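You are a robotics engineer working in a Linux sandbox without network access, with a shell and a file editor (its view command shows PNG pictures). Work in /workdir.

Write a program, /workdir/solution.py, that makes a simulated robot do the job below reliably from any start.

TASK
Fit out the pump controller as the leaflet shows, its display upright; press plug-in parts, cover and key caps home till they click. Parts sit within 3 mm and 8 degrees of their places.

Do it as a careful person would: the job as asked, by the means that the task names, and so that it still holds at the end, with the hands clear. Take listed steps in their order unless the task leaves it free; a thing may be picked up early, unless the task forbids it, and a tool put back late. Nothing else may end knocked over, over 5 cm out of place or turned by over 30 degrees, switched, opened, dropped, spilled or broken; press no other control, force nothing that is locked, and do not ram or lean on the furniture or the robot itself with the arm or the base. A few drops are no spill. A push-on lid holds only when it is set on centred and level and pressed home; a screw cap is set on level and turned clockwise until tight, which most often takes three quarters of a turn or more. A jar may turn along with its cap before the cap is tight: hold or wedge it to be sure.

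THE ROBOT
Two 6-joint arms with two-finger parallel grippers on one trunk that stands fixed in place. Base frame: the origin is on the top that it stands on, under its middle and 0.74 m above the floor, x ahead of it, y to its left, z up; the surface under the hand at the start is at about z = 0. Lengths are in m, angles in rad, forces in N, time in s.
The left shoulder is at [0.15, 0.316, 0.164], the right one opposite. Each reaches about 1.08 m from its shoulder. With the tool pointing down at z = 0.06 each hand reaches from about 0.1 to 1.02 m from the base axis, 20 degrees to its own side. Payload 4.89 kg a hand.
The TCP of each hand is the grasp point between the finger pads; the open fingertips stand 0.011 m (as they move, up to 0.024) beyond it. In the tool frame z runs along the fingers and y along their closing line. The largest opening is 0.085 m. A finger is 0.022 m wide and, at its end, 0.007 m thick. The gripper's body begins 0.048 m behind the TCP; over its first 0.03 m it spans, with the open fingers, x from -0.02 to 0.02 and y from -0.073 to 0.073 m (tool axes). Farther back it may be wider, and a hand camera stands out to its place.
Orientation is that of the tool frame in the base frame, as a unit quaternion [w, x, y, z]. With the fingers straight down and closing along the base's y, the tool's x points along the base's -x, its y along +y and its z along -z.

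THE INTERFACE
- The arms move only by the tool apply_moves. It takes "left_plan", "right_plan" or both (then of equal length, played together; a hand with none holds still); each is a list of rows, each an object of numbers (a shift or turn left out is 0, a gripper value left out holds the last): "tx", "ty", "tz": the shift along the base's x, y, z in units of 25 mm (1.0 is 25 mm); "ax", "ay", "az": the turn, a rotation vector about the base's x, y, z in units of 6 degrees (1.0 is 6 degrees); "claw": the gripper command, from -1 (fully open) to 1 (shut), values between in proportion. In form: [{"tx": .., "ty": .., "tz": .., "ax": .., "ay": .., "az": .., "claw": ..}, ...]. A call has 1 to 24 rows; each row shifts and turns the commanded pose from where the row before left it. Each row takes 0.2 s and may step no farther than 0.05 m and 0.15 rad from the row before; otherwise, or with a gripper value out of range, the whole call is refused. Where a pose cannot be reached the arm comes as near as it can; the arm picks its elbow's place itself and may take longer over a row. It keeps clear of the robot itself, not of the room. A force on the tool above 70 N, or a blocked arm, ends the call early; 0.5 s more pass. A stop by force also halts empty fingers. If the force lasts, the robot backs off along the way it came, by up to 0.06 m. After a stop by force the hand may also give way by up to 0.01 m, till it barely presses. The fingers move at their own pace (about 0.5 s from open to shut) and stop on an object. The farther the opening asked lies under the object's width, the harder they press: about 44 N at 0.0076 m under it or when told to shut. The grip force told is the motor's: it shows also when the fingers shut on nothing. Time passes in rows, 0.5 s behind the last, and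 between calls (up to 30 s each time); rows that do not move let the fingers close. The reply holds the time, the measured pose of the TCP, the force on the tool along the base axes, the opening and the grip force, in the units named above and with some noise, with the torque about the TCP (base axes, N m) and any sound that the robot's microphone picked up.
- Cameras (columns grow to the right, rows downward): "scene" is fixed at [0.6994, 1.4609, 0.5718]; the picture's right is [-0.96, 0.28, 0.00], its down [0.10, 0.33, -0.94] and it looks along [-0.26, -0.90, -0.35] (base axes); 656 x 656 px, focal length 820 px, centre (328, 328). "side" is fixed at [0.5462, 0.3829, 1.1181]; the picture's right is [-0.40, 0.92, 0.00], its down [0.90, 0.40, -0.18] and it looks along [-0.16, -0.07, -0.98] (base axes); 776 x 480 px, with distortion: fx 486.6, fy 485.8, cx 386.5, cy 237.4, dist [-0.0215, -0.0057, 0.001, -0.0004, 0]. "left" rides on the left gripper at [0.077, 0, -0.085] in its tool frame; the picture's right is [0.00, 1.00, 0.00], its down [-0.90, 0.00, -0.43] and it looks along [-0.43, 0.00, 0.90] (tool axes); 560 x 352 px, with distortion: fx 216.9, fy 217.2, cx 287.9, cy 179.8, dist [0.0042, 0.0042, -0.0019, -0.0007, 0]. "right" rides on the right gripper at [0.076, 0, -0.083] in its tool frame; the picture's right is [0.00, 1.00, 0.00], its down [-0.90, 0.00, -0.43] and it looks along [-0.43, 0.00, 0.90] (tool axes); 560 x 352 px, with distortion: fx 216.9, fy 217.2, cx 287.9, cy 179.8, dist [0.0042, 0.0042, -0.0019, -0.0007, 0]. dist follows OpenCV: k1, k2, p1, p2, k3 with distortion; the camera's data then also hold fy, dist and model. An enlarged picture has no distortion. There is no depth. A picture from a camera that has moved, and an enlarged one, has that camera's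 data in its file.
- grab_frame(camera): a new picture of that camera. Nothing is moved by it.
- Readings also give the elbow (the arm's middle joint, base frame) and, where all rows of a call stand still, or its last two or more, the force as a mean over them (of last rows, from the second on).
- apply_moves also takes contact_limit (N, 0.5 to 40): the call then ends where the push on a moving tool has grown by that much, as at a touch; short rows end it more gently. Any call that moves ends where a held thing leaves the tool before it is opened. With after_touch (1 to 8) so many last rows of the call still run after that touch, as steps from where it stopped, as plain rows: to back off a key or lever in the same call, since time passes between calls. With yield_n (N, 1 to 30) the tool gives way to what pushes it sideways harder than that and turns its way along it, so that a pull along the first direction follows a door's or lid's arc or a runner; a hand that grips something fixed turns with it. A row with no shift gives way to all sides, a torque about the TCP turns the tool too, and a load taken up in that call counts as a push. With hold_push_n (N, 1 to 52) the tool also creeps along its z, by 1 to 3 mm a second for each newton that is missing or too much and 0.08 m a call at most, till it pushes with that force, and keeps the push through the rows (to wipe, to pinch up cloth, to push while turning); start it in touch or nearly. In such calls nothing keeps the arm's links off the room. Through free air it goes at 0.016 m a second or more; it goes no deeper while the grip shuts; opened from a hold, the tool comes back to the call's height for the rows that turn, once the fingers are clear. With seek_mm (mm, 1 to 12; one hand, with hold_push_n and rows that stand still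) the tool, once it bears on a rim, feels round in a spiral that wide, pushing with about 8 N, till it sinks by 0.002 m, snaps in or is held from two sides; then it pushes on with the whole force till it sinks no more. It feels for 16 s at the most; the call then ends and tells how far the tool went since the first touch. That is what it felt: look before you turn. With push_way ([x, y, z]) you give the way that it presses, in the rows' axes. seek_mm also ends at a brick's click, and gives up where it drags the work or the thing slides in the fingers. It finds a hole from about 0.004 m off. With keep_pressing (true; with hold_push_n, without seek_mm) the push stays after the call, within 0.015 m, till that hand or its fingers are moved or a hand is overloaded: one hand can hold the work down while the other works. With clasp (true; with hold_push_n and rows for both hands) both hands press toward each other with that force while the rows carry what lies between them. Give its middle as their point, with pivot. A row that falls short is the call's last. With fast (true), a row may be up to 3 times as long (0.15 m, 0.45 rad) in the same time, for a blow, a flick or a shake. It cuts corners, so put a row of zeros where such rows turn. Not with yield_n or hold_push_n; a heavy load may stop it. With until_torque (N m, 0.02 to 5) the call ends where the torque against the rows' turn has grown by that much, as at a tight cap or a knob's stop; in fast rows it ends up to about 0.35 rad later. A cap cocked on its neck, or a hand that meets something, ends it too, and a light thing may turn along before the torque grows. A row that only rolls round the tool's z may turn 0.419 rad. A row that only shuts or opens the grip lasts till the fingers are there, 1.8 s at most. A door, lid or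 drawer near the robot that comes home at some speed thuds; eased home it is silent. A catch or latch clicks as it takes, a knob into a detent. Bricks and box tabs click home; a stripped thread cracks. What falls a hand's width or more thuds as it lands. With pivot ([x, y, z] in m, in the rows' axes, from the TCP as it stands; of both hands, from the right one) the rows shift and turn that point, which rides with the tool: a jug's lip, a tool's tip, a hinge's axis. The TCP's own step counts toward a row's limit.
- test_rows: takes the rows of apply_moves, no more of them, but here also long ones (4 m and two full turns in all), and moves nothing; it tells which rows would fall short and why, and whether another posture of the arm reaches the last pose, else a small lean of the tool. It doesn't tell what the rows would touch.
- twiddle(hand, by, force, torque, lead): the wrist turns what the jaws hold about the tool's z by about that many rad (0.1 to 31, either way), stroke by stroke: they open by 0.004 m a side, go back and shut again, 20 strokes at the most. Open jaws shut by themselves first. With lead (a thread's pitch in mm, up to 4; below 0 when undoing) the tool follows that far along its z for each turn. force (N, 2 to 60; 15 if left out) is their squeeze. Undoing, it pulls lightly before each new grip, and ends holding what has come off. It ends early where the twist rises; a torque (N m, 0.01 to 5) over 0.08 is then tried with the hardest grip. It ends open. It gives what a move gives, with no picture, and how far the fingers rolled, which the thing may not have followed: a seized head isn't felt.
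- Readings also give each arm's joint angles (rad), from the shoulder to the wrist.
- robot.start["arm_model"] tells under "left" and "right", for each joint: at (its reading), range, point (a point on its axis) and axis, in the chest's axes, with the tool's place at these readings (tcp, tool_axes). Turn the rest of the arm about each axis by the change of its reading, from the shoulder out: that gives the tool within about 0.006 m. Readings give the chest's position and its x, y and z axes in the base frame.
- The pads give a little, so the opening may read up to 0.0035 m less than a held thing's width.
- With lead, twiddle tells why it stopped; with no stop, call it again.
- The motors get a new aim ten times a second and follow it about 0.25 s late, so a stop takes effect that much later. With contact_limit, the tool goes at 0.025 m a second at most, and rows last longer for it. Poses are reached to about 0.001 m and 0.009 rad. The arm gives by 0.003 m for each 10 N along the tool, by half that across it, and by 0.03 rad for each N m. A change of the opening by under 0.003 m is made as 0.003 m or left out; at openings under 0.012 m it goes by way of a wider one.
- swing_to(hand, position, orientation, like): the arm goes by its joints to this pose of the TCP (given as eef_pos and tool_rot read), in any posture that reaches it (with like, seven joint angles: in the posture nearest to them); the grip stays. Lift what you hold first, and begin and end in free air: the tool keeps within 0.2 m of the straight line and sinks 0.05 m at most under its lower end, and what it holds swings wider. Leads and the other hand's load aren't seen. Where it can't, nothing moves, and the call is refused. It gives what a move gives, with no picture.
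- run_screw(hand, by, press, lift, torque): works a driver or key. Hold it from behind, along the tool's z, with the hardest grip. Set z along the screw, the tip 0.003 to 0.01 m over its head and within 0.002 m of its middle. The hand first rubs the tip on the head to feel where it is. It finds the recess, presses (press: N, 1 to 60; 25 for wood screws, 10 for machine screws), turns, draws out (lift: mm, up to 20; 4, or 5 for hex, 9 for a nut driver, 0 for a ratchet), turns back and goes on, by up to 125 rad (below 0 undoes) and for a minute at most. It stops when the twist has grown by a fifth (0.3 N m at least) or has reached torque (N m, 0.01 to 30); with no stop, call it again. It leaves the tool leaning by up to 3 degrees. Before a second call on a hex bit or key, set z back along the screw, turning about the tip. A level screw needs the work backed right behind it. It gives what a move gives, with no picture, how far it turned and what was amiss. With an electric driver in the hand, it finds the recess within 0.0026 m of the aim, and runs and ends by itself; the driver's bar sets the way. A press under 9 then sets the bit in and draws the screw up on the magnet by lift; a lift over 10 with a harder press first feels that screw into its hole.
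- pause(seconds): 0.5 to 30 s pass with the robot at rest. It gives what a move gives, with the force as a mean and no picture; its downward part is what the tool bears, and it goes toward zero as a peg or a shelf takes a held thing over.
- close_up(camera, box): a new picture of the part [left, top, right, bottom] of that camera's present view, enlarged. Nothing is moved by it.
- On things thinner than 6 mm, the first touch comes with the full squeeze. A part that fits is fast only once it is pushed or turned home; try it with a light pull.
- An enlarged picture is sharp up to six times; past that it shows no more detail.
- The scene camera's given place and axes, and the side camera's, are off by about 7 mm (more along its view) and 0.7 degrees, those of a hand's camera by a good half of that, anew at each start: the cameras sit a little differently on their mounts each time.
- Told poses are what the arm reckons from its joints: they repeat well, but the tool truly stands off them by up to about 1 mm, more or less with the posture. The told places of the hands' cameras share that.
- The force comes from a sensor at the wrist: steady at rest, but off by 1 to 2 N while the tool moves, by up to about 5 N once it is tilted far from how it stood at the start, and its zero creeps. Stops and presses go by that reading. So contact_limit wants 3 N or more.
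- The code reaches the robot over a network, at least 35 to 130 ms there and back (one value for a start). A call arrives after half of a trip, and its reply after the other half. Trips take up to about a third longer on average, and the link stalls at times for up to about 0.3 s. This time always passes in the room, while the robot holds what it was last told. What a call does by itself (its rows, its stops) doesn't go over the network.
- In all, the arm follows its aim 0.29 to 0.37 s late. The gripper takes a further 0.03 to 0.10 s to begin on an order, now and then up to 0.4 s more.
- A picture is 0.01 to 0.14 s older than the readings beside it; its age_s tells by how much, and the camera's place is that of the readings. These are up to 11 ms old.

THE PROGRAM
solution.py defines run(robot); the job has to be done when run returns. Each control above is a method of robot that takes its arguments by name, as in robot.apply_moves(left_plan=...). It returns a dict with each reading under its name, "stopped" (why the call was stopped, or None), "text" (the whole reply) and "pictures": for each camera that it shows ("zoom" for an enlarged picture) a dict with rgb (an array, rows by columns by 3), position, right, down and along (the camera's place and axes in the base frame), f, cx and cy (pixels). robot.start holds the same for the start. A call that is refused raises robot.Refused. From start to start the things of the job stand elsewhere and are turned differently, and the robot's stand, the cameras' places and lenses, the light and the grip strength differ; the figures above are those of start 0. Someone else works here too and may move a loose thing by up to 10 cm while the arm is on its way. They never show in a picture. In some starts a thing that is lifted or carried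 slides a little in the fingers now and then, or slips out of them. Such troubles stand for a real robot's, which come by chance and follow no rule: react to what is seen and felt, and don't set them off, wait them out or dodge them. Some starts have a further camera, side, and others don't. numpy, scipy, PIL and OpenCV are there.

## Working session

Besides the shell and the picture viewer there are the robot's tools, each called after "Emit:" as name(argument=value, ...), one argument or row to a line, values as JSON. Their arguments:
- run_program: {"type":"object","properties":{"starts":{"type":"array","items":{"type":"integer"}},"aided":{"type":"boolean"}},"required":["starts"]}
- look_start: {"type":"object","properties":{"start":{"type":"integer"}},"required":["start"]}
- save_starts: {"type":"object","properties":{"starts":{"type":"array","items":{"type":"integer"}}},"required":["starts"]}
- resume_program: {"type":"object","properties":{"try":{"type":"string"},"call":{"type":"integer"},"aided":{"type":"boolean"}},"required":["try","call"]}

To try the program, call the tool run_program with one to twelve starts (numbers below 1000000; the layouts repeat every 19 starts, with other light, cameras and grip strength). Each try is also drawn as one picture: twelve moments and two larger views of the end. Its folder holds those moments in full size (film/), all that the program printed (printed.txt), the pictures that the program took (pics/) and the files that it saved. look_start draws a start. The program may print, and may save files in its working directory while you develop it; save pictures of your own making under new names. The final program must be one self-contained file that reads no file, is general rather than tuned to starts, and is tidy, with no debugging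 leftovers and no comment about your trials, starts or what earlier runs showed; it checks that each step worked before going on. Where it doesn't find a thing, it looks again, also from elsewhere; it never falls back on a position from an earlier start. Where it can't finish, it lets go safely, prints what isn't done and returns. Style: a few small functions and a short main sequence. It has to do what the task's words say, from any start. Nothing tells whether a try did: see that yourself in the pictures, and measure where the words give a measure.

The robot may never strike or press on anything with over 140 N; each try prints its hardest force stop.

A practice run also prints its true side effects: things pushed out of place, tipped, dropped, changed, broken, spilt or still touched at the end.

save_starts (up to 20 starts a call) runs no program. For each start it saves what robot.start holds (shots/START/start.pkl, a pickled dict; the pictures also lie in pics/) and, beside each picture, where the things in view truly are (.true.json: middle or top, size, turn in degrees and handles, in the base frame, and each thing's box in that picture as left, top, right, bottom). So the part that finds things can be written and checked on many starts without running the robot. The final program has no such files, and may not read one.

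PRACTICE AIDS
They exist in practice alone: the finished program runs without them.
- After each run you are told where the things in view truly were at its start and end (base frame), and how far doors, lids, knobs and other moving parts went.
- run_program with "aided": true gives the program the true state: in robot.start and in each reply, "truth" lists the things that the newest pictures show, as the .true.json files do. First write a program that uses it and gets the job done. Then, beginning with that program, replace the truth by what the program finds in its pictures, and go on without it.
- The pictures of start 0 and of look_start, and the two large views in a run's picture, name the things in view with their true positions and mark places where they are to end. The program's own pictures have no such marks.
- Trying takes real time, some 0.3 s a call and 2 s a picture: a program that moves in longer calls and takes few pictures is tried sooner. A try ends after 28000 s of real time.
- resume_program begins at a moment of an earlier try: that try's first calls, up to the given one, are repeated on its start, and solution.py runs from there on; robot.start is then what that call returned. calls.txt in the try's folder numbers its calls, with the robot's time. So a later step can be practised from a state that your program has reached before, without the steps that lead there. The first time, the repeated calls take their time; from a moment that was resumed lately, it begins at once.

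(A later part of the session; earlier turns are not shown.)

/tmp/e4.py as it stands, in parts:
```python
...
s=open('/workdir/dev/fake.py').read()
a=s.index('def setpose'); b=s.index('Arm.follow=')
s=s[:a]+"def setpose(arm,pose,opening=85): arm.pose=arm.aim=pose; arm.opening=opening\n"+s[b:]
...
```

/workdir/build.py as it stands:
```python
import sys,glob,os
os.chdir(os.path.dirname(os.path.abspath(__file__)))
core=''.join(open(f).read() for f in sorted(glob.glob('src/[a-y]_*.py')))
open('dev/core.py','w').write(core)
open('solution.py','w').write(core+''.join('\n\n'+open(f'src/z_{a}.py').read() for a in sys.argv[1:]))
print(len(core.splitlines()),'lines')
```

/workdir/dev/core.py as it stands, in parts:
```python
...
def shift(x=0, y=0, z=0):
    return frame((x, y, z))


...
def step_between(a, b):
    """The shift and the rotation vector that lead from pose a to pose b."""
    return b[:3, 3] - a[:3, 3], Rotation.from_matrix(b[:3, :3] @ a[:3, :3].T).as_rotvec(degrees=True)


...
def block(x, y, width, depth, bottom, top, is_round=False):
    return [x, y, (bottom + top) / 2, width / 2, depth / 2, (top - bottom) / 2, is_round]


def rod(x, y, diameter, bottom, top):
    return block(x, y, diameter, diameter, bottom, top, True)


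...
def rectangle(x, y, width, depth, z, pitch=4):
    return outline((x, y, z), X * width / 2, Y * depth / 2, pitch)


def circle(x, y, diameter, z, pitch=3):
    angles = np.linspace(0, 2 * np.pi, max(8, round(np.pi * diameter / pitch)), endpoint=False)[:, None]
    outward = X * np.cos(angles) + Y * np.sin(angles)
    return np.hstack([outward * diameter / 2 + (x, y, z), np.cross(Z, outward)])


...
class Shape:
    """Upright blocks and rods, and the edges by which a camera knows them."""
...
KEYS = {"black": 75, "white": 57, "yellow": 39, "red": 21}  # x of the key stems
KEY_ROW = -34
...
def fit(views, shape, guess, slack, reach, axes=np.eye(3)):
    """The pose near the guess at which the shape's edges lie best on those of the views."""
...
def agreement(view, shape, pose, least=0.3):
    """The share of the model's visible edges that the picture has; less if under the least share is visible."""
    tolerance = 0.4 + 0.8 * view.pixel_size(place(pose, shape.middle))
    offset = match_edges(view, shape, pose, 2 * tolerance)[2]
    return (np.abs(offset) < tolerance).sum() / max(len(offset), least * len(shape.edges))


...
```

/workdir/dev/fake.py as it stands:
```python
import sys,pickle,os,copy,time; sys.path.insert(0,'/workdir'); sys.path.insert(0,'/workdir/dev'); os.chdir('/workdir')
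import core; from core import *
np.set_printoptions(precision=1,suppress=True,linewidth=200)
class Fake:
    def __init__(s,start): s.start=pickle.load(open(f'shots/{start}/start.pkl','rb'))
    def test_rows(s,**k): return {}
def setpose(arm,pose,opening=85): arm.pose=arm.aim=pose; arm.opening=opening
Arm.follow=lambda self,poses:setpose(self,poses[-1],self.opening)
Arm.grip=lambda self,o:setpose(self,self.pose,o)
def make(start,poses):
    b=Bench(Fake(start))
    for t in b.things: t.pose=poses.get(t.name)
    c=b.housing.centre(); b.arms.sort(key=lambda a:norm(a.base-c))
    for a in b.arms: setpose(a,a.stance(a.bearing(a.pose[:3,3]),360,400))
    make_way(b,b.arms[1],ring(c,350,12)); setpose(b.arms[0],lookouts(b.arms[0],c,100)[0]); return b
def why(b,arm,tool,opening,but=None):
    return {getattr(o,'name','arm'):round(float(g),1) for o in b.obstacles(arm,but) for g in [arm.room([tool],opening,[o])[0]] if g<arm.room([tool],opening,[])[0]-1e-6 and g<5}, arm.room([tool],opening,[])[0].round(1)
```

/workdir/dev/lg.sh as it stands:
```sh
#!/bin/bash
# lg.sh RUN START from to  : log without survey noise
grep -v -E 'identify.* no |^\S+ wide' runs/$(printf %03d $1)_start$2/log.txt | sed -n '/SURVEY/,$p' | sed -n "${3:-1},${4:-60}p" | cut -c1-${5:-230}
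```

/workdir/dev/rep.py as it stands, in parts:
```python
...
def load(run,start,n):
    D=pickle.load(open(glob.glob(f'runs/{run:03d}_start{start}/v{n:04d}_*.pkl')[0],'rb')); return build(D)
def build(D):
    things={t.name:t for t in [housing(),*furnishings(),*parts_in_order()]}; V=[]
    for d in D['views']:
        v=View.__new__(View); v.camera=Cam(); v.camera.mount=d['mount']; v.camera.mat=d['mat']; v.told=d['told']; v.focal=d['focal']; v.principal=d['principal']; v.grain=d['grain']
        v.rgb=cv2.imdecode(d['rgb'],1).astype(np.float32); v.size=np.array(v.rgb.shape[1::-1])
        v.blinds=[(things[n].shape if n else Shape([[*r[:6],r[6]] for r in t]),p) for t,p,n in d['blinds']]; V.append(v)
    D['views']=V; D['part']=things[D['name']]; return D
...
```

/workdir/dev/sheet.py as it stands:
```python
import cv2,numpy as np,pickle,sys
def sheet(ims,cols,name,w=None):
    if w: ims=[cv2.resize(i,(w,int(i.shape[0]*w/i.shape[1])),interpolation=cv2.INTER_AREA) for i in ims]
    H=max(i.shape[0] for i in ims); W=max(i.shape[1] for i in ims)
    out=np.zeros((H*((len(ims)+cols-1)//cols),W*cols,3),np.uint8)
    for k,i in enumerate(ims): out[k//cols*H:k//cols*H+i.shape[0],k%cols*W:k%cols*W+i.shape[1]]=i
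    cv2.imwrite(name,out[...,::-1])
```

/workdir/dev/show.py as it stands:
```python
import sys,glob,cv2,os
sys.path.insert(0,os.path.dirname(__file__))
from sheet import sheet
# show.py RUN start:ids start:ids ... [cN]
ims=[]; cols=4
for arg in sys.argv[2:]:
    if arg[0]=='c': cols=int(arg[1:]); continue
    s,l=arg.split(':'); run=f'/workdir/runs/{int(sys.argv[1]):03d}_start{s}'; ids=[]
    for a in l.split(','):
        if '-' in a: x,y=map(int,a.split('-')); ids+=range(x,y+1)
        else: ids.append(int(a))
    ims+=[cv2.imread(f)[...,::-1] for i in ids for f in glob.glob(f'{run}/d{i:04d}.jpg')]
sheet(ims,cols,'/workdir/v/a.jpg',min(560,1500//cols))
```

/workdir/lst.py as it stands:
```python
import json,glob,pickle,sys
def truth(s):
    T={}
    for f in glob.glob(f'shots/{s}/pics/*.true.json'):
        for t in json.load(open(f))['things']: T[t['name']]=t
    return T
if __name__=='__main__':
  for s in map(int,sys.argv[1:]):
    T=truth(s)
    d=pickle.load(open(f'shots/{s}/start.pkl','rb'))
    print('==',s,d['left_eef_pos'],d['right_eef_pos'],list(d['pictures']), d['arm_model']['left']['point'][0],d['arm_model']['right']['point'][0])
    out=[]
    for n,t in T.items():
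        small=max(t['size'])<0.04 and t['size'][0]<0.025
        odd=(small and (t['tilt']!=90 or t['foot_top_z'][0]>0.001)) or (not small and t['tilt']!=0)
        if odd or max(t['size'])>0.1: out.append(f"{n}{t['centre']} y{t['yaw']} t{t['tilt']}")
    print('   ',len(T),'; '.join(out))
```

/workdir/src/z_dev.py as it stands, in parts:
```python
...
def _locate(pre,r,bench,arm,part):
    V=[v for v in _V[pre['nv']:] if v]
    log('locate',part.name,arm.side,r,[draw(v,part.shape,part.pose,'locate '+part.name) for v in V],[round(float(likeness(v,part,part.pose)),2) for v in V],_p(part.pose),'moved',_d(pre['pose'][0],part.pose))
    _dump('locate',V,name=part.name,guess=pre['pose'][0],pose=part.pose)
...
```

Emit:
run_program(
  starts=[3,5],
)

```text
start 3: the program crashed; ended at 0 s after 0 calls; force stops 0; side effects: none; picture: runs/015_start3/film.png
truly, at the start (base frame, m): white capacitor middle [0.055, 0.152, 0.028], turned -162.0 degrees; green terminal plug middle [0.423, 0.458, 0.007], turned -74.0 degrees; orange terminal plug middle [0.457, 0.129, 0.007], turned 134.0 degrees; grey terminal plug middle [0.699, 0.314, 0.007], turned -75.0 degrees; black relay middle [0.284, 0.357, 0.007], turned 158.0 degrees; purple flow module middle [0.582, 0.244, 0.006], turned -144.0 degrees; blue relay middle [0.648, 0.276, 0.007], turned -175.0 degrees; red fuse middle [0.501, 0.105, 0.006], turned -141.0 degrees; yellow fuse middle [0.66, 0.493, 0.006], turned 175.0 degrees; display module middle [0.165, 0.136, 0.018], turned -39.0 degrees; controller cover middle [0.394, -0.127, 0.027], turned 19.0 degrees; red key cap middle [0.244, -0.084, 0.006], turned 89.0 degrees; yellow key cap middle [0.359, 0.298, 0.006], turned 142.0 degrees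; white key cap middle [0.266, -0.036, 0.006], turned 71.0 degrees; black key cap middle [0.295, 0.284, 0.006], turned -97.0 degrees; black parts holder middle [0.566, 0.389, 0.007], turned -135.0 degrees
truly, at the end (base frame, m): white capacitor middle [0.055, 0.152, 0.028], turned -162.0 degrees; green terminal plug middle [0.423, 0.458, 0.007], turned -74.0 degrees; orange terminal plug middle [0.457, 0.129, 0.007], turned 134.0 degrees; grey terminal plug middle [0.699, 0.314, 0.007], turned -75.0 degrees; black relay middle [0.284, 0.357, 0.007], turned 158.0 degrees; purple flow module middle [0.582, 0.244, 0.006], turned -144.0 degrees; blue relay middle [0.648, 0.276, 0.007], turned -175.0 degrees; red fuse middle [0.501, 0.105, 0.006], turned -141.0 degrees; yellow fuse middle [0.66, 0.493, 0.006], turned 175.0 degrees; display module middle [0.165, 0.136, 0.018], turned -39.0 degrees; controller cover middle [0.394, -0.127, 0.027], turned 19.0 degrees; red key cap middle [0.244, -0.084, 0.006], turned 89.0 degrees; yellow key cap middle [0.359, 0.298, 0.006], turned 142.0 degrees; white key cap middle [0.266, -0.036, 0.006], turned 71.0 degrees; black key cap middle [0.295, 0.284, 0.006], turned -97.0 degrees; black parts holder middle [0.566, 0.389, 0.007], turned -135.0 degrees
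end 0 0 0
Traceback (most recent call last):
  File "solution.py", line 1467, in run
    try: _run(_Counting(robot))
         ~~~~^^^^^^^^^^^^^^^^^^
  File "solution.py", line 1373, in run
    bench = Bench(robot)
  File "solution.py", line 791, in __init__
    self.robot, self.arms = robot, [Arm(robot, "left"), Arm(robot, "right")]
                                    ~~~^^^^^^^^^^^^^^^
  File "solution.py", line 624, in __init__
    self.read(robot.start)
    ~~~~~~~~~^^^^^^^^^^^^^
  File "solution.py", line 1404, in g
    pre=dict(t=_time.process_time(),held=[x.held for x in a if isinstance(x,Arm)],pose=[x.pose for x in a if isinstance(x,Part)],housing=_B[0] and _B[0].housing.pose,nv=len(_V))
                                          ^^^^^^
AttributeError: 'Arm' object has no attribute 'held'

start 5: the program crashed; ended at 0 s after 0 calls; force stops 0; side effects: none; picture: runs/015_start5/film.png
truly, at the start (base frame, m): white capacitor middle [0.307, 0.366, 0.028], turned 9.0 degrees; green terminal plug middle [0.561, 0.25, 0.007], turned 119.0 degrees; orange terminal plug middle [0.37, 0.414, 0.007], turned -150.0 degrees; grey terminal plug middle [0.479, 0.477, 0.007], turned 170.0 degrees; black relay middle [0.696, 0.42, 0.007], turned -56.0 degrees; purple flow module middle [0.689, 0.354, 0.006], turned -8.0 degrees; blue relay middle [0.514, 0.143, 0.007], turned 169.0 degrees; red fuse middle [0.574, 0.191, 0.006], turned -3.0 degrees; yellow fuse middle [0.683, 0.287, 0.006], turned -17.0 degrees; display module middle [0.456, -0.083, 0.017], turned 75.0 degrees; controller cover middle [0.297, -0.034, 0.027], turned -135.0 degrees; red key cap middle [0.123, 0.192, 0.006], turned 55.0 degrees; yellow key cap middle [0.455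, 0.091, 0.006], turned -177.0 degrees; white key cap middle [0.405, 0.024, 0.006], turned 61.0 degrees; black key cap middle [0.155, 0.164, 0.006], turned 27.0 degrees; black parts holder middle [0.566, 0.389, 0.007], turned -135.0 degrees
truly, at the end (base frame, m): white capacitor middle [0.307, 0.366, 0.028], turned 9.0 degrees; green terminal plug middle [0.561, 0.25, 0.007], turned 119.0 degrees; orange terminal plug middle [0.37, 0.414, 0.007], turned -150.0 degrees; grey terminal plug middle [0.479, 0.477, 0.007], turned 170.0 degrees; black relay middle [0.696, 0.42, 0.007], turned -56.0 degrees; purple flow module middle [0.689, 0.354, 0.006], turned -8.0 degrees; blue relay middle [0.514, 0.143, 0.007], turned 169.0 degrees; red fuse middle [0.574, 0.191, 0.006], turned -3.0 degrees; yellow fuse middle [0.683, 0.287, 0.006], turned -17.0 degrees; display module middle [0.456, -0.083, 0.017], turned 75.0 degrees; controller cover middle [0.297, -0.034, 0.027], turned -135.0 degrees; red key cap middle [0.123, 0.192, 0.006], turned 55.0 degrees; yellow key cap middle [0.455, 0.091, 0.006], turned -177.0 degrees; white key cap middle [0.405, 0.024, 0.006], turned 61.0 degrees; black key cap middle [0.155, 0.164, 0.006], turned 27.0 degrees; black parts holder middle [0.566, 0.389, 0.007], turned -135.0 degrees
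end 0 0 0
Traceback (most recent call last):
  File "solution.py", line 1467, in run
    try: _run(_Counting(robot))
         ~~~~^^^^^^^^^^^^^^^^^^
  File "solution.py", line 1373, in run
    bench = Bench(robot)
  File "solution.py", line 791, in __init__
    self.robot, self.arms = robot, [Arm(robot, "left"), Arm(robot, "right")]
                                    ~~~^^^^^^^^^^^^^^^
  File "solution.py", line 624, in __init__
    self.read(robot.start)
    ~~~~~~~~~^^^^^^^^^^^^^
  File "solution.py", line 1404, in g
    pre=dict(t=_time.process_time(),held=[x.held for x in a if isinstance(x,Arm)],pose=[x.pose for x in a if isinstance(x,Part)],housing=_B[0] and _B[0].housing.pose,nv=len(_V))
                                          ^^^^^^
AttributeError: 'Arm' object has no attribute 'held'
```

```bash
cd /workdir && sed -i "s/held=\[x.held for x in a/held=[getattr(x,'held',None) for x in a/" src/z_dev.py && python3 build.py dev skip && cat > dev/smoke.py <<'E'
# runs solution.py against a dumb fake robot for a few calls, to catch plain errors
import runpy,pickle,os,tempfile,numpy as np
from scipy.spatial.transform import Rotation as R
S=pickle.load(open('/workdir/shots/0/start.pkl','rb'))
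class Stop(BaseException): pass
class F:
    start=S; n=0
    class Refused(Exception): pass
    st=dict(S,stopped=None)
    def test_rows(s,**k): return {}
    def apply_moves(s,**k):
        for side in ('left','right'):
            for r in k.get(side+'_plan',[]):
                s.st[side+'_eef_pos']=list(np.add(s.st[side+'_eef_pos'],[r[c]*.025 for c in('tx','ty','tz')]))
                w,x,y,z=s.st[side+'_tool_rot']; x,y,z,w=(R.from_rotvec([r[c]*6 for c in('ax','ay','az')],degrees=True)*R.from_quat([x,y,z,w])).as_quat(); s.st[side+'_tool_rot']=[w,x,y,z]
        return dict(s.st)
    def close_up(s,camera,box):
        s.n+=1
        if s.n>3: raise Stop
        return dict(pictures=dict(zoom=S['pictures'][camera]))
os.chdir(tempfile.mkdtemp())
try: runpy.run_path('/workdir/solution.py')['run'](F())
except Stop: print('smoke ok')
E
python3 dev/smoke.py; python3 -m pyflakes dev/core.py 2>/dev/null | head
```

```text
1380 lines
end 0.0 14 1
smoke ok
```

Emit:
run_program(
  starts=[3,5],
)

```text
start 3: the program ran to its end; ended at 711 s after 516 calls; force stops 0; side effects: none; picture: runs/016_start3/film.png
truly, at the start (base frame, m): white capacitor middle [0.055, 0.152, 0.028], turned -162.0 degrees; green terminal plug middle [0.423, 0.458, 0.007], turned -74.0 degrees; orange terminal plug middle [0.457, 0.129, 0.007], turned 134.0 degrees; grey terminal plug middle [0.699, 0.314, 0.007], turned -75.0 degrees; black relay middle [0.284, 0.357, 0.007], turned 158.0 degrees; purple flow module middle [0.582, 0.244, 0.006], turned -144.0 degrees; blue relay middle [0.648, 0.276, 0.007], turned -175.0 degrees; red fuse middle [0.501, 0.105, 0.006], turned -141.0 degrees; yellow fuse middle [0.66, 0.493, 0.006], turned 175.0 degrees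; display module middle [0.165, 0.136, 0.018], turned -39.0 degrees; controller cover middle [0.394, -0.127, 0.027], turned 19.0 degrees; red key cap middle [0.244, -0.084, 0.006], turned 89.0 degrees; yellow key cap middle [0.359, 0.298, 0.006], turned 142.0 degrees; white key cap middle [0.266, -0.036, 0.006], turned 71.0 degrees; black key cap middle [0.295, 0.284, 0.006], turned -97.0 degrees; black parts holder middle [0.566, 0.389, 0.007], turned -135.0 degrees
truly, at the end (base frame, m): white capacitor middle [0.407, 0.231, 0.048], turned 42.0 degrees; green terminal plug middle [0.423, 0.458, 0.007], turned -74.0 degrees; orange terminal plug middle [0.457, 0.129, 0.007], turned 134.0 degrees; grey terminal plug middle [0.699, 0.314, 0.007], turned -75.0 degrees; black relay middle [0.284, 0.357, 0.007], turned 158.0 degrees; purple flow module middle [0.582, 0.244, 0.006], turned -144.0 degrees; blue relay middle [0.648, 0.276, 0.007], turned -175.0 degrees; red fuse middle [0.501, 0.105, 0.006], turned -141.0 degrees; yellow fuse middle [0.66, 0.493, 0.006], turned 175.0 degrees; display module middle [0.387, 0.176, 0.038], turned -134.0 degrees; controller cover middle [0.407, 0.23, 0.055], turned -134.0 degrees; red key cap middle [0.368, 0.239, 0.057], turned -163.0 degrees; yellow key cap middle [0.355, 0.226, 0.057], turned 5.0 degrees; white key cap middle [0.342, 0.213, 0.057], turned -156.0 degrees; black key cap middle [0.33, 0.2, 0.057], turned 119.0 degrees; controller housing middle [0.412, 0.236, 0.03], turned -134.0 degrees
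white key cap: it does not lie as expected
end 710.8 516 69

start 5: the program ran to its end; ended at 815 s after 607 calls; force stops 0; side effects: none; picture: runs/016_start5/film.png
truly, at the start (base frame, m): white capacitor middle [0.307, 0.366, 0.028], turned 9.0 degrees; green terminal plug middle [0.561, 0.25, 0.007], turned 119.0 degrees; orange terminal plug middle [0.37, 0.414, 0.007], turned -150.0 degrees; grey terminal plug middle [0.479, 0.477, 0.007], turned 170.0 degrees; black relay middle [0.696, 0.42, 0.007], turned -56.0 degrees; purple flow module middle [0.689, 0.354, 0.006], turned -8.0 degrees; blue relay middle [0.514, 0.143, 0.007], turned 169.0 degrees; red fuse middle [0.574, 0.191, 0.006], turned -3.0 degrees; yellow fuse middle [0.683, 0.287, 0.006], turned -17.0 degrees; display module middle [0.456, -0.083, 0.017], turned 75.0 degrees; controller cover middle [0.297, -0.034, 0.027], turned -135.0 degrees; red key cap middle [0.123, 0.192, 0.006], turned 55.0 degrees; yellow key cap middle [0.455, 0.091, 0.006], turned -177.0 degrees; white key cap middle [0.405, 0.024, 0.006], turned 61.0 degrees; black key cap middle [0.155, 0.164, 0.006], turned 27.0 degrees; black parts holder middle [0.566, 0.389, 0.007], turned -135.0 degrees
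truly, at the end (base frame, m): white capacitor middle [0.407, 0.23, 0.048], turned 124.0 degrees; green terminal plug middle [0.561, 0.25, 0.007], turned 119.0 degrees; orange terminal plug middle [0.37, 0.414, 0.007], turned -150.0 degrees; grey terminal plug middle [0.479, 0.477, 0.007], turned 170.0 degrees; black relay middle [0.696, 0.42, 0.007], turned -56.0 degrees; purple flow module middle [0.689, 0.354, 0.006], turned -8.0 degrees; blue relay middle [0.514, 0.143, 0.007], turned 169.0 degrees; red fuse middle [0.574, 0.191, 0.006], turned -3.0 degrees; yellow fuse middle [0.683, 0.287, 0.006], turned -17.0 degrees; display module middle [0.388, 0.177, 0.038], turned -134.0 degrees; controller cover middle [0.407, 0.23, 0.055], turned -134.0 degrees; red key cap middle [0.368, 0.239, 0.057], turned 168.0 degrees; yellow key cap middle [0.355, 0.226, 0.057], turned 154.0 degrees; white key cap middle [0.342, 0.213, 0.057], turned -156.0 degrees; black key cap middle [0.33, 0.201, 0.057], turned 155.0 degrees; controller housing middle [0.412, 0.236, 0.03], turned -134.0 degrees
white key cap: it does not lie as expected
end 814.5 607 56
```

```bash
cd /workdir; dev/lg.sh 16 3 1 140 200
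```

```text
[152|132] SURVEY missing []
[162|139] locate capacitor left True ['#66', '#67'] [0.98, 0.93] (55.4,151.3,0.0) +z off=0.0 yaw=-82.4 moved [-0.0, 0.5, -0.0] [0.0, 0.0, -30.0]
[173|149] take capacitor left #68 a=0.91 seen [0.1, 0.2, 0.0] [-0.0, -0.0, 0.0] width 28.0/28/40 tool (55.0,149.8,86.7) -z off=0.5 yaw=112.6 held [0.7, -0.1, -0.2] [0.2, 0.1, -0.1]
[182|153] hold True #69 a=0.96 slid [0.2, 0.0, 0.1] [-0.0, 0.0, 0.0] w=28.0
[182|154] housing #70 [0.0, 0.3, 0.0] [0.0, 0.0, 0.1]
[205|158]   send {'hold_push_n': 10, 'seek_mm': 3} stopped: None heard: None F [-3.2, -1.3, 8.6] part in housing (-0.3,-0.4,20.4) +z off=1.8 yaw=-103.3 [[-0.0012, 0.0001, 0.0001]]
[205|159] hold True #71 a=0.97 slid [-0.2, 0.0, -0.1] [-0.0, -0.0, -0.0] w=27.6
[210|163] housing #72 [-0.4, 0.0, 0.0] [0.0, 0.0, 0.3]
[210|164] proud #73 -0.6203204804590321 a=0.93 
[210|164] DONE capacitor cpu 40
[222|172] locate display left True ['#74', '#75'] [0.88, 0.94] (168.4,134.8,1.2) +z off=10.0 yaw=51.6 moved [3.8, -1.1, 1.3] [-5.0, -8.6, 2.1]
[234|182] take display left #76 a=1.00 seen [0.2, -0.6, -0.0] [0.0, 0.0, 0.2] width 30.1/30/42 tool (163.4,138.0,69.0) -z off=9.9 yaw=141.3 held [0.2, -0.0, 0.3] [0.1, -0.1, -0.2]
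[238|185] hold True #77 a=0.99 slid [-0.3, 0.0, -0.1] [-0.0, 0.0, 0.1] w=30.1
[238|186] housing #78 [0.0, -0.0, 0.0] [0.0, 0.0, 0.0]
[243|189]   send {'contact_limit': 5} stopped: the force on the tool changed by as much as w heard: None F [0.0, -0.2, 0.2] part in housing (51.7,24.5,28.6) +z off=0.3 yaw=89.9 []
[251|190]   send {'hold_push_n': 33, 'seek_mm': 3} stopped:  it sank and bears again, or is held from two heard: snap F [-0.3, 0.2, 1.5] part in housing (52.2,24.4,19.7) +z off=1.5 yaw=90.4 [[-0.0012,
[253|193] housing #79 [0.1, 0.1, 0.0] [0.0, 0.0, 0.1]
[253|194] proud #80 0.05659426579243387 a=0.99 
[253|194] DONE display cpu 42
[268|202] locate cover left True ['#81', '#82'] [0.94, 0.9] (394.7,-128.3,0.0) +z off=0.0 yaw=19.4 moved [-2.1, -2.7, -0.0] [-0.0, 0.0, 0.2]
[285|213] take cover left #83 a=0.94 seen [-0.6, 0.9, -0.1] [0.0, -0.0, -0.1] width 40.9/40/52 tool (395.6,-129.0,83.5) -z off=0.1 yaw=109.3 held [1.5, 0.0, -0.2] [-0.1, 0.1, -0.1]
[294|217] hold True #84 a=0.94 slid [0.2, -0.0, 0.2] [-0.1, -0.0, 0.0] w=40.9
[294|218] housing #85 [0.2, 0.3, 0.0] [0.0, 0.0, -0.2]
[311|223]   send {'hold_push_n': 33, 'seek_mm': 3} stopped:  it sank and bears again, or is held from two heard: snap F [-1.2, 0.3, 2.5] part in housing (0.5,1.9,23.7) +z off=1.3 yaw=0.9 [[-0.0006, 0.
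[313|226] housing #86 [0.1, -0.3, 0.0] [0.0, 0.0, -0.2]
[313|227] proud #87 -2.832764120119652 a=0.47 
[313|227] DONE cover cpu 45
[324|234] locate black key cap left True ['#88', '#89'] [0.94, 0.91] (294.4,270.7,6.0) +x off=0.0 yaw=82.8 moved [-3.4, -25.2, -0.0] [0.0, 0.0, -179.5]
[324|234] seating_plan black key cap left False 0.0s
[335|244] take black key cap left #90 a=0.84 seen [-0.9, 0.2, 0.0] [0.0, 0.0, -0.1] width 12.3/12/24 tool (296.6,296.7,53.4) -z off=34.9 yaw=82.8 held [-0.4, -0.0, 0.4] [0.0, -0.1, 0.0]
[341|247] hold True #91 a=0.82 slid [-0.3, 0.1, -0.2] [-0.1, 0.0, -0.1] w=12.3
[346|250]   send {'contact_limit': 3} stopped:  the force on the tool changed by as much as  heard: None F [1.6, 3.6, 1.9] part in housing (172.0,79.1,0.5) +z off=0.1 yaw=74.7 []
[349|252] put black key cap (342.4,51.9,0.5) +z off=0.1 yaw=-60.0
[358|259] locate black key cap left True ['#92', '#93'] [0.94, 0.93] (343.3,51.8,0.0) +z off=0.0 yaw=172.9 moved [0.9, -0.0, -0.5] [0.2, -0.1, -127.1]
[370|269] take black key cap left #94 a=0.88 seen [-0.7, 0.2, 0.0] [0.0, -0.0, -0.0] width 11.9/12/24 tool (341.7,52.3,69.1) -z off=0.0 yaw=142.9 held [-0.5, 0.0, -0.2] [-0.0, -0.0, 0.0]
[377|273] hold True #95 a=0.78 slid [-0.0, 0.0, -0.0] [0.1, 0.0, -0.0] w=11.9
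[377|274] housing #96 [-0.0, -0.0, 0.0] [0.0, 0.0, 0.4]
[385|278]   send {'hold_push_n': 33, 'seek_mm': 3} stopped:  it sank and bears again, or is held from two heard: snap F [1.0, -0.4, -0.8] part in housing (75.5,-33.6,42.6) +z off=0.1 yaw=120.1 [[0.0, 
[388|281] housing #97 [0.3, -0.1, 0.0] [0.0, 0.0, 0.4]
[388|282] proud #98 -0.07820110327676133 a=0.75 
[388|282] DONE black key cap cpu 48
[397|289] locate white key cap left True ['#99', '#100'] [0.9, 0.84] (262.3,-48.7,6.0) +x off=0.0 yaw=71.2 moved [-2.4, -2.3, -0.0] [0.0, 0.0, 0.9]
[397|289] seating_plan white key cap left False 0.0s
[404|295] MISHAP in take it does not lie as expected
[404|295] take white key cap left #101 a=0.97 seen [8.0, 24.5, 0.1] [0.0, 0.0, 179.7] width 24.1/12/24 tool (278.4,-0.8,66.1) -z off=34.8 yaw=71.1 held None
[416|305] locate white key cap left True ['#102', '#103'] [0.96, 0.81] (270.9,-24.4,6.0) +x off=0.0 yaw=-108.8 moved [0.6, -0.2, -0.1] [0.0, -0.0, 0.3]
[416|305] seating_plan white key cap left False 0.0s
[438|316] take white key cap left #104 a=0.97 seen [-0.1, 1.5, 0.1] [0.0, -0.0, 0.1] width 12.3/12/24 tool (263.0,-47.1,54.6) -z off=35.1 yaw=-108.9 held [0.1, 0.1, 0.8] [-0.2, 0.1, -0.2]
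[444|319] hold True #105 a=0.94 slid [-0.5, 0.0, -0.3] [-0.0, 0.0, -0.0] w=12.3
[450|322]   send {'contact_limit': 3} stopped:  the force on the tool changed by as much as  heard: None F [2.0, 3.5, 1.3] part in housing (174.4,77.7,-0.7) +z off=0.2 yaw=74.1 []
[452|324] put white key cap (342.2,50.2,-0.7) +z off=0.2 yaw=-59.8
[461|331] locate white key cap left True ['#106', '#107'] [0.99, 0.91] (342.8,50.0,0.0) +z off=0.0 yaw=-29.8 moved [0.6, -0.1, 0.7] [0.2, 0.0, 30.1]
[472|341] take white key cap left #108 a=0.91 seen [-0.2, -0.1, 0.0] [-0.0, -0.0, 0.0] width 12.3/12/24 tool (342.9,51.3,69.2) -z off=0.4 yaw=150.5 held [-0.1, -0.1, 0.1] [0.3, -0.3, 0.2]
[478|344] hold True #109 a=0.92 slid [-0.1, 0.0, -0.1] [0.4, 0.0, -0.0] w=12.3
[478|345] housing #110 [0.2, 0.8, 0.0] [0.0, 0.0, -0.1]
[482|348]   send {'contact_limit': 5} stopped: the force on the tool changed by as much as w heard: None F [0.7, -0.4, 0.7] part in housing (56.7,-34.1,57.9) +z off=0.4 yaw=-0.1 []
[486|349]   send {'hold_push_n': 33, 'seek_mm': 3} stopped:  it sank and bears again, or is held from two heard: snap F [0.2, 0.1, 1.5] part in housing (57.4,-34.2,39.8) +z off=0.4 yaw=-0.0 [[0.0, -0.
[488|352] housing #111 [0.1, 1.0, 0.0] [0.0, 0.0, 0.2]
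[488|353] proud #112 1.3043610953960254 a=0.88 
[488|353] DONE white key cap cpu 56
[496|360] locate yellow key cap left True ['#113', '#114'] [0.97, 0.95] (352.1,288.1,6.0) +x off=0.0 yaw=52.1 moved [-0.1, 0.5, -0.0] [0.0, -0.0, -0.4]
[496|360] seating_plan yellow key cap left False 0.0s
[496|362] carrying_plan yellow key cap left True 2.3s
[509|370] take yellow key cap left #115 a=0.90 seen [-0.4, 0.0, 0.0] [0.0, -0.0, -0.7] width 25.9/26/38 tool (351.8,304.6,56.5) -z off=9.9 yaw=141.7 held [-0.6, 0.0, 0.6] [0.1, -0.1, 0.3]
[513|373] hold True #116 a=0.98 slid [-0.3, 0.1, -0.2] [0.2, -0.0, -0.1] w=25.9
[519|376]   send {'contact_limit': 3} stopped:  the force on the tool changed by as much as  heard: None F [-0.9, -0.5, 0.4] part in housing (-112.0,-98.6,5.7) -y off=29.8 yaw=-106.0 []
[521|378] put yellow key cap (414.2,380.5,5.7) -y off=29.8 yaw=120.1
[530|385] locate yellow key cap left True ['#117', '#118'] [0.96, 0.94] (415.0,381.2,6.0) -y off=30.0 yaw=120.4 moved [0.8, 0.7, 0.3] [-0.0, -0.2, 0.3]
[530|385] seating_plan yellow key cap left False 0.0s
[546|396] take yellow key cap left #119 a=0.97 seen [-0.6, -0.5, 0.0] [0.0, 0.0, -0.1] width 11.9/12/24 tool (397.8,404.4,50.6) +x off=35.2 yaw=-59.7 held [-0.2, -0.0, -0.1] [0.0, 0.2, -0.0]
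[553|400] hold True #120 a=0.93 slid [0.4, 0.1, 0.2] [-0.0, -0.0, 0.0] w=11.9
[559|403]   send {'contact_limit': 3} stopped:  the force on the tool changed by as much as  heard: None F [-0.2, -1.4, -0.9] part in housing (-114.2,-111.2,-0.2) +z off=0.2 yaw=-46.4 []
[562|405] put yellow key cap (406.6,390.7,-0.2) +z off=0.2 yaw=179.8
[571|412] locate yellow key cap left True ['#121', '#122'] [0.96, 0.93] (407.0,391.1,0.0) +z off=0.0 yaw=67.9 moved [0.3, 0.4, 0.2] [0.2, 0.2, -111.9]
[582|422] take yellow key cap left #123 a=0.96 seen [-0.4, -0.2, 0.0] [0.0, -0.0, -0.0] width 12.3/12/24 tool (405.9,389.0,68.6) -z off=0.0 yaw=-156.9 held [-0.4, 0.0, -0.2] [-0.0, -0.0, 0.2]
[590|426] hold True #124 a=0.96 slid [-0.3, 0.2, -0.1] [-0.3, -0.0, 0.0] w=12.3
[590|427] housing #125 [-0.2, 0.6, 0.0] [0.0, 0.0, -0.1]
[600|431]   send {'hold_push_n': 33, 'seek_mm': 3} stopped:  it sank and bears again, or is held from two heard: snap F [1.5, -0.3, -1.0] part in housing (39.6,-33.2,42.9) +z off=0.7 yaw=45.4 [[0.0005
[602|434] housing #126 [0.5, -0.3, 0.0] [0.0, 0.0, -0.1]
[602|435] proud #127 1.900302049073261 a=0.55 
[602|435] DONE yellow key cap cpu 62
[611|442] locate red key cap left True ['#128', '#129'] [0.94, 0.88] (244.3,-71.2,6.0) +x off=0.0 yaw=-91.4 moved [-1.0, 0.2, -0.0] [0.0, -0.0, -0.1]
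[611|442] seating_plan red key cap left False 0.0s
[611|444] carrying_plan red key cap left True 2.4s
[626|452] take red key cap left #130 a=0.97 seen [-0.2, -0.0, 0.0] [0.0, -0.0, 0.1] width 12.3/12/24 tool (243.5,-81.3,55.5) -z off=9.5 yaw=-91.2 held [-0.2, -0.0, 1.2] [0.1, 0.5, 0.1]
[631|455] hold True #131 a=1.00 slid [-0.2, 0.1, -0.1] [0.0, -0.0, -0.1] w=12.3
[637|458]   send {'contact_limit': 3} stopped:  the force on the tool changed by as much as  heard: None F [0.6, 0.3, 0.0] part in housing (170.9,90.5,6.1) +x off=0.2 yaw=-75.8 []
[639|460] put red key cap (354.0,46.0,6.1) +x off=0.2 yaw=150.1
[647|467] locate red key cap left True ['#132', '#133'] [0.94, 0.94] (354.4,47.1,6.0) +x off=0.0 yaw=150.1 moved [0.4, 1.1, -0.1] [0.0, 0.2, -0.0]
[647|467] seating_plan red key cap left False 0.0s
[659|477] take red key cap left #134 a=0.97 seen [1.3, -1.1, 0.1] [-0.0, -0.0, 0.1] width 11.9/12/24 tool (333.2,59.0,53.4) -z off=35.0 yaw=149.8 held [-0.0, 0.1, -0.2] [-0.0, 0.0, -0.3]
[664|480] hold True #135 a=0.96 slid [-0.2, 0.1, -0.1] [-0.0, -0.0, -0.0] w=11.9
[670|483]   send {'contact_limit': 3} stopped:  the force on the tool changed by as much as  heard: None F [2.1, 3.1, 1.4] part in housing (173.4,77.7,-0.8) +z off=0.2 yaw=73.7 []
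[672|485] put red key cap (343.0,53.0,-0.8) +z off=0.2 yaw=-60.3
[681|492] locate red key cap left True ['#136', '#137'] [0.93, 0.96] (343.8,52.2,0.0) +z off=0.0 yaw=172.5 moved [0.8, -0.8, 0.8] [0.0, 0.2, -127.2]
[692|502] take red key cap left #138 a=0.91 seen [-0.7, 0.1, 0.0] [-0.0, -0.0, 0.0] width 11.9/12/24 tool (343.0,52.3,69.1) -z off=0.3 yaw=142.7 held [0.2, 0.0, 0.1] [-0.1, 0.3, 0.2]
[698|505] hold True #139 a=0.96 slid [-0.2, 0.1, -0.1] [-0.1, -0.0, -0.0] w=11.9
[698|506] housing #140 [0.1, -0.4, 0.0] [0.0, 0.0, -0.3]
[702|509]   send {'contact_limit': 5} stopped: the force on the tool changed by as much as w heard: None F [0.2, -0.7, 0.3] part in housing (21.7,-34.3,57.7) +z off=0.2 yaw=-164.9 []
[706|510]   send {'hold_push_n': 33, 'seek_mm': 3} stopped:  it sank and bears again, or is held from two heard: snap F [0.1, -0.5, -0.7] part in housing (22.5,-33.9,42.9) +z off=0.6 yaw=-164.9 [[-0.0
[708|513] housing #141 [0.5, -0.1, 0.0] [0.0, 0.0, 0.2]
[708|514] proud #142 2.0400026384804093 a=0.57 
[708|514] DONE red key cap cpu 69
```

View /workdir/runs/016_start3/film.png

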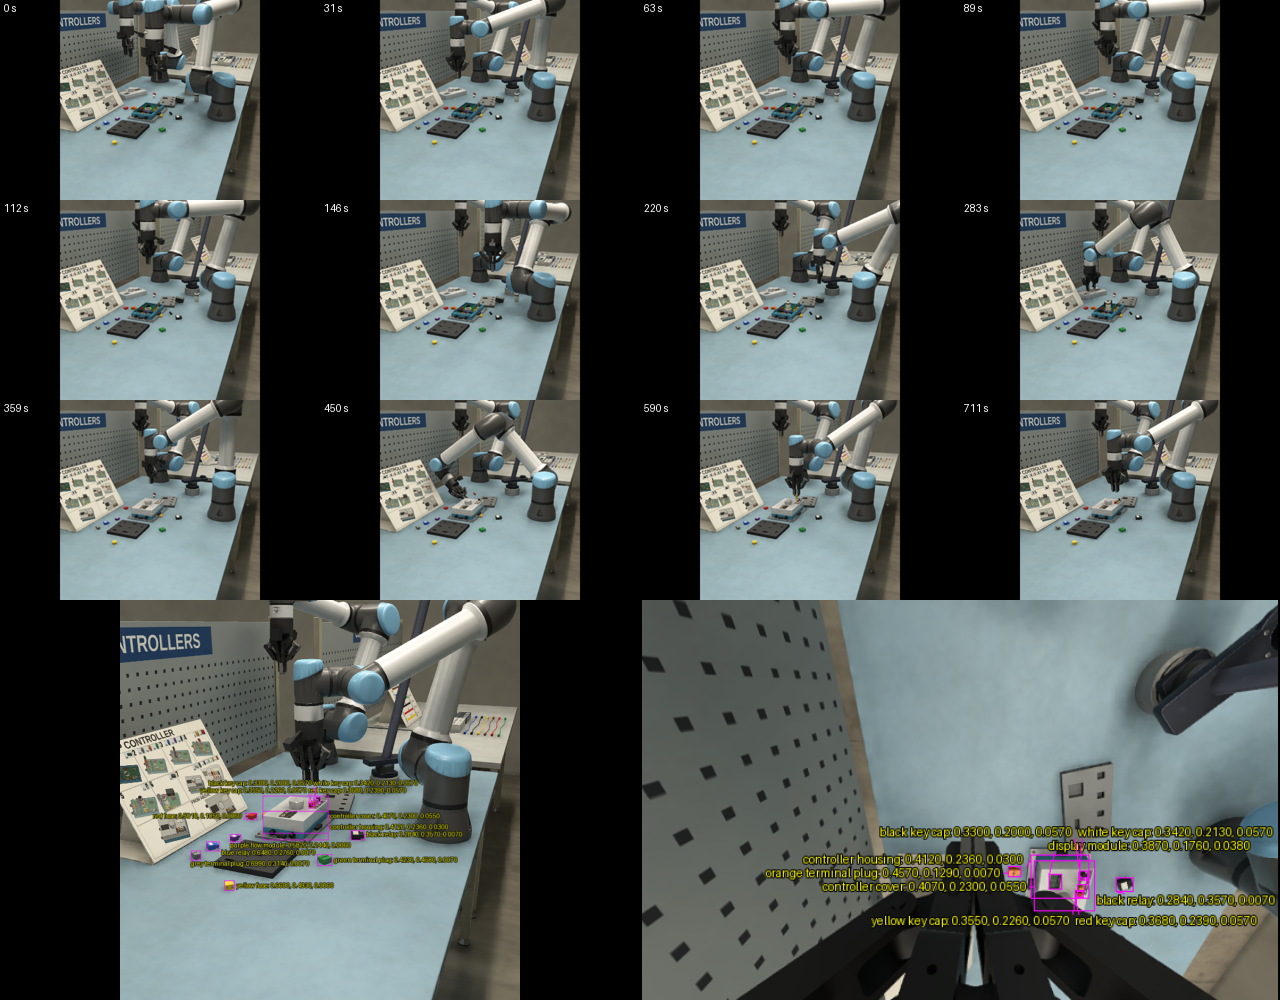

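```bash
cd /workdir && python3 dev/show.py 16 3:84,86,87,96,98,112,127,141,142 c3; dev/lg.sh 16 5 1 140 200 | grep -E 'send.*hold_push|proud|MISHAP|housing #'
```

```text
[138|122] housing #52 [0.2, -0.0, 0.0] [0.0, 0.0, 0.1]
[151|126]   send {'hold_push_n': 10, 'seek_mm': 3} stopped:  it sank and bears again, or is held from two heard: None F [-0.2, 0.8, 0.8] part in housing (0.1,1.8,20.8) +z off=0.9 yaw=90.9 [[0.0021, -0
[154|130] housing #54 [-0.3, -0.1, 0.0] [0.0, 0.0, 0.3]
[154|131] proud #55 -0.43045083117671723 a=0.86 
[185|153] housing #60 [0.2, 0.2, 0.0] [0.0, 0.0, 0.0]
[194|157]   send {'hold_push_n': 33, 'seek_mm': 3} stopped:  it sank and bears again, or is held from two heard: snap F [0.3, 0.1, 2.4] part in housing (52.1,24.0,20.5) +z off=0.1 yaw=90.1 [[0.0005, -
[197|160] housing #61 [0.1, 0.3, 0.0] [0.0, 0.0, -0.1]
[197|161] proud #62 -0.4828128038555022 a=0.97 
[237|185] housing #67 [-0.3, 0.1, 0.0] [0.0, 0.0, -0.1]
[259|190]   send {'hold_push_n': 33, 'seek_mm': 3} stopped:  it sank and bears again, or is held from two heard: snap F [0.8, -0.2, 0.8] part in housing (0.3,0.3,27.9) +z off=0.6 yaw=0.8 [[-0.0004, 0.
[261|193] housing #68 [0.1, 0.0, 0.0] [0.0, 0.0, -0.0]
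[261|194] proud #69 -3.328381934165254 a=0.38 
[424|317] housing #90 [0.2, -0.6, 0.0] [0.0, 0.0, 0.1]
[435|321]   send {'hold_push_n': 33, 'seek_mm': 3} stopped:  it sank and bears again, or is held from two heard: snap F [0.0, -0.3, 1.1] part in housing (74.6,-33.4,43.7) +z off=0.5 yaw=-14.9 [[0.0007
[437|324] housing #91 [0.3, -0.4, 0.0] [0.0, 0.0, 0.2]
[437|325] proud #92 -0.8005328127412739 a=0.70 
[454|338] MISHAP in take it does not lie as expected
[523|388] housing #104 [0.4, 0.7, 0.0] [0.0, 0.0, 0.1]
[531|392]   send {'hold_push_n': 33, 'seek_mm': 3} stopped:  it sank and bears again, or is held from two heard: snap F [0.0, 0.1, 0.5] part in housing (57.5,-34.2,43.6) +z off=0.6 yaw=-165.0 [[0.0001
[534|395] housing #105 [0.3, 0.5, 0.0] [0.0, 0.0, 0.0]
[534|396] proud #106 1.016213009102131 a=0.82 
[693|517] housing #127 [-0.1, 0.4, 0.0] [0.0, 0.0, 0.1]
[702|521]   send {'hold_push_n': 33, 'seek_mm': 3} stopped:  it sank and bears again, or is held from two heard: snap F [0.4, -0.7, 1.7] part in housing (40.1,-34.3,43.3) +z off=0.4 yaw=29.9 [[-0.0011
[704|524] housing #128 [0.0, 0.5, 0.0] [0.0, 0.0, -0.1]
[704|525] proud #129 1.8050985413776388 a=0.57 
[801|597] housing #142 [-0.2, 0.2, 0.0] [0.0, 0.0, -0.2]
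[810|601]   send {'hold_push_n': 33, 'seek_mm': 3} stopped:  it sank and bears again, or is held from two heard: snap F [-0.5, -0.3, 2.1] part in housing (22.4,-34.0,43.7) +z off=0.8 yaw=135.3 [[-0.00
[812|604] housing #143 [0.3, 0.2, 0.0] [0.0, 0.0, 0.2]
[812|605] proud #144 1.7692596144000987 a=0.53 
```

View /workdir/v/a.jpg

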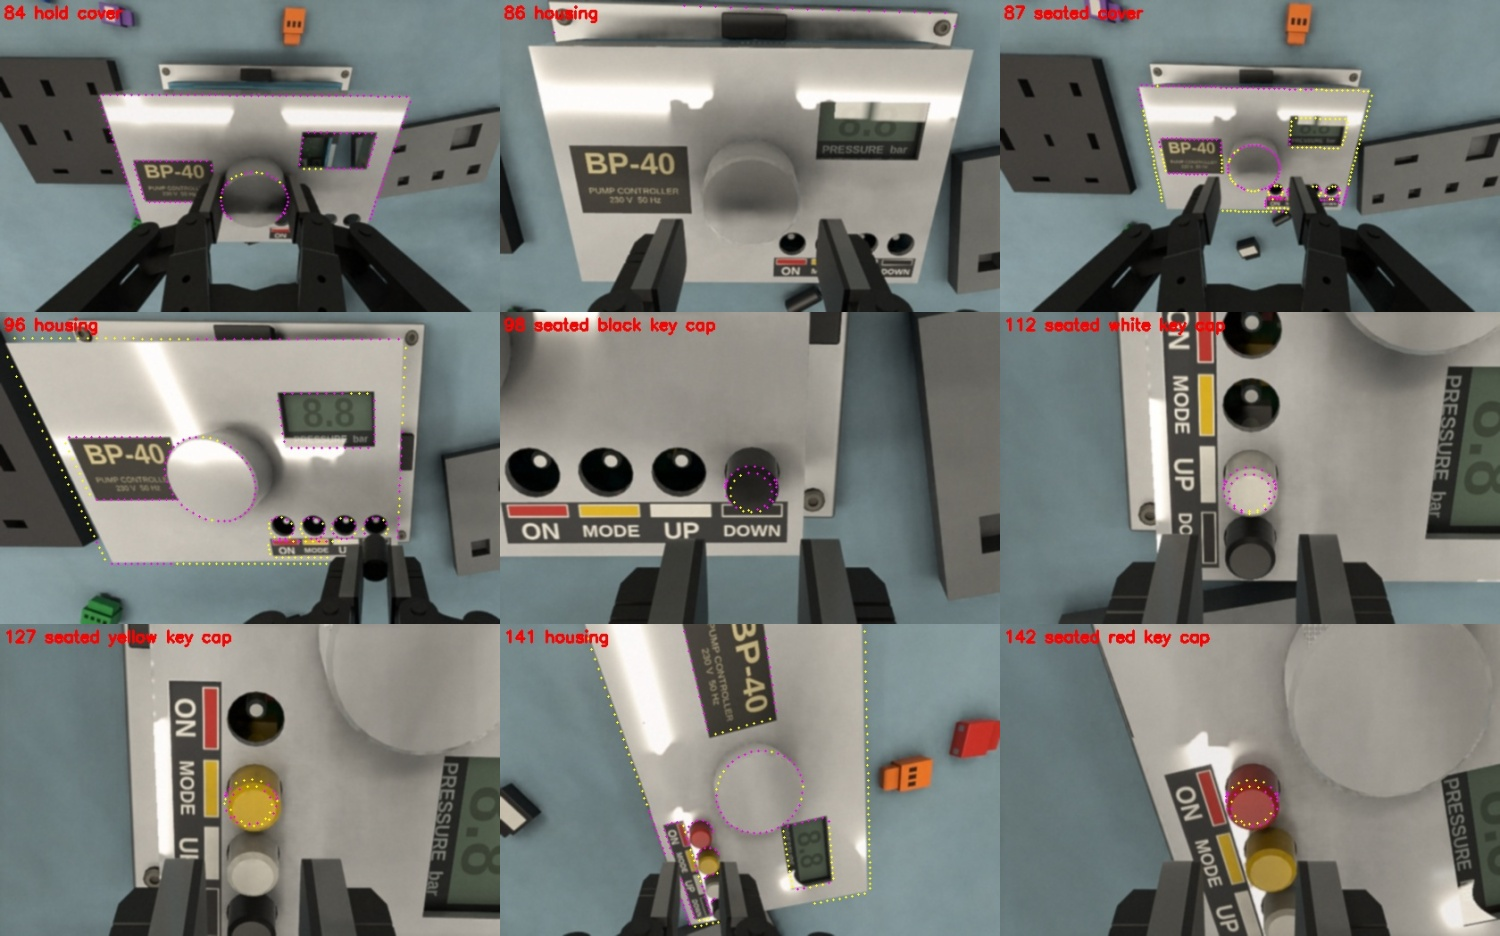

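```bash
cd /workdir/dev && cat > k1.py <<'E'
from rep import *
for s in (3,5):
  for f in sorted(glob.glob(f'runs/016_start{s}/v*_proud.pkl')):
    D=build(pickle.load(open(f,'rb'))); v=D['views'][0]; p=D['part']
    if p.name!='cover': continue
    for z in (-1,-2,-3):
        q=fit([v],p.shape,shift(z=z)@D['pose'],np.array([1,1,3,.3,.3,.5]),3); print(s,step_between(D['pose'],q),q[2,3].round(2),agreement(v,p.shape,q))
E
python3 k1.py; cd ..; python3 - <<'E'
import json,glob
for s in (3,5):
    print([ (t['name'],t.get('middle'),t.get('size')) for t in json.load(open(glob.glob(f'/workdir/shots/{s}/pics/*scene.true.json')[0])) if 'cover' in t['name'] or 'black key' in t['name']] if True else '')
E
```

```text
3 (array([ 0. , -0.2, -2.8]), array([ 0. , -0. ,  0.5])) 27.17 0.9183673469387755
3 (array([ 0. , -0.2, -2.9]), array([ 0. , -0. ,  0.5])) 27.09 0.9183673469387755
3 (array([-0. , -0.2, -3. ]), array([ 0. , -0. ,  0.5])) 27.02 0.9183673469387755
5 (array([-0.1, -0.3, -3.4]), array([ 0. , -0. ,  0.3])) 26.63 0.9657534246575342
5 (array([-0.1, -0.3, -3.4]), array([ 0. , -0. ,  0.3])) 26.55 0.9691780821917808
5 (array([-0.2, -0.3, -3.5]), array([ 0. , -0. ,  0.3])) 26.47 0.9691780821917808Traceback (most recent call last):
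  File "<stdin>", line 3, in <module>
TypeError: string indices must be integers, not 'str'
```

```bash
cd /workdir/dev && cat > k1.py <<'E'
from rep import *
import json
marks = [(52, 24, 45, 25), (-54, 0, 51, 33.3), (48, -48, 71.5, 11), (0, 0, 176, 116)]
edges = [rectangle(*mark, 33) for mark in marks] + [circle(x, KEY_ROW, 13.8, 33) for x in KEYS.values()]
top=Shape([block(0, 0, 176, 116, 0, 33), rod(0, 0, 40, 33, 53)], edges); dome=Shape([rod(0, 0, 40, 33, 53)],[circle(0,0,40,53,1)])
for s in (3,5):
  for f in sorted(glob.glob(f'runs/016_start{s}/v*_locate.pkl')):
    D=build(pickle.load(open(f,'rb'))); V=D['views']; p=D['part']
    if p.name!='cover': continue
    for sh in (top,dome):
        for v in V: v.blinds=[(a,b) for a,b in v.blinds if abs(a.size[2]-53)>.1]
        q=fit(V,sh,D['pose'],np.array([3,3,3,.3,.3,.5]),3); print(s,step_between(D['pose'],q),q[2,3].round(2),[agreement(v,sh,q) for v in V])
import lst
print([t for t in lst.truth(3).items() if 'cover' in t[0]] if hasattr(lst.truth(3),'items') else [t for t in lst.truth(3) if 'cover' in t['name']])
E
python3 k1.py 2>&1 | tail -8
```

```text
3 (array([ 0. ,  0.1, -1.1]), array([-0.,  0., -0.])) -1.09 [np.float64(0.9953917050691244), np.float64(0.9487179487179487)]
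3 (array([-0.6, -0.3,  0.1]), array([ 0., -0., -0.])) 0.12 [np.float64(0.21164021164021166), np.float64(0.2645502645502646)]
5 (array([-0. ,  0.1, -1.5]), array([-0.,  0.,  0.])) -1.5 [np.float64(0.9830508474576272), np.float64(1.0)]
5 (array([ 0.4, -0.5,  1.9]), array([ 0.,  0., -0.])) 1.9 [np.float64(0.3174603174603175), np.float64(0.3703703703703704)]
[('controller cover', {'name': 'controller cover', 'centre': [0.394, -0.127, 0.027], 'size': [0.176, 0.116, 0.053], 'yaw': 19.0, 'tilt': 0, 'foot_top_z': [0.0, 0.053]})]
```

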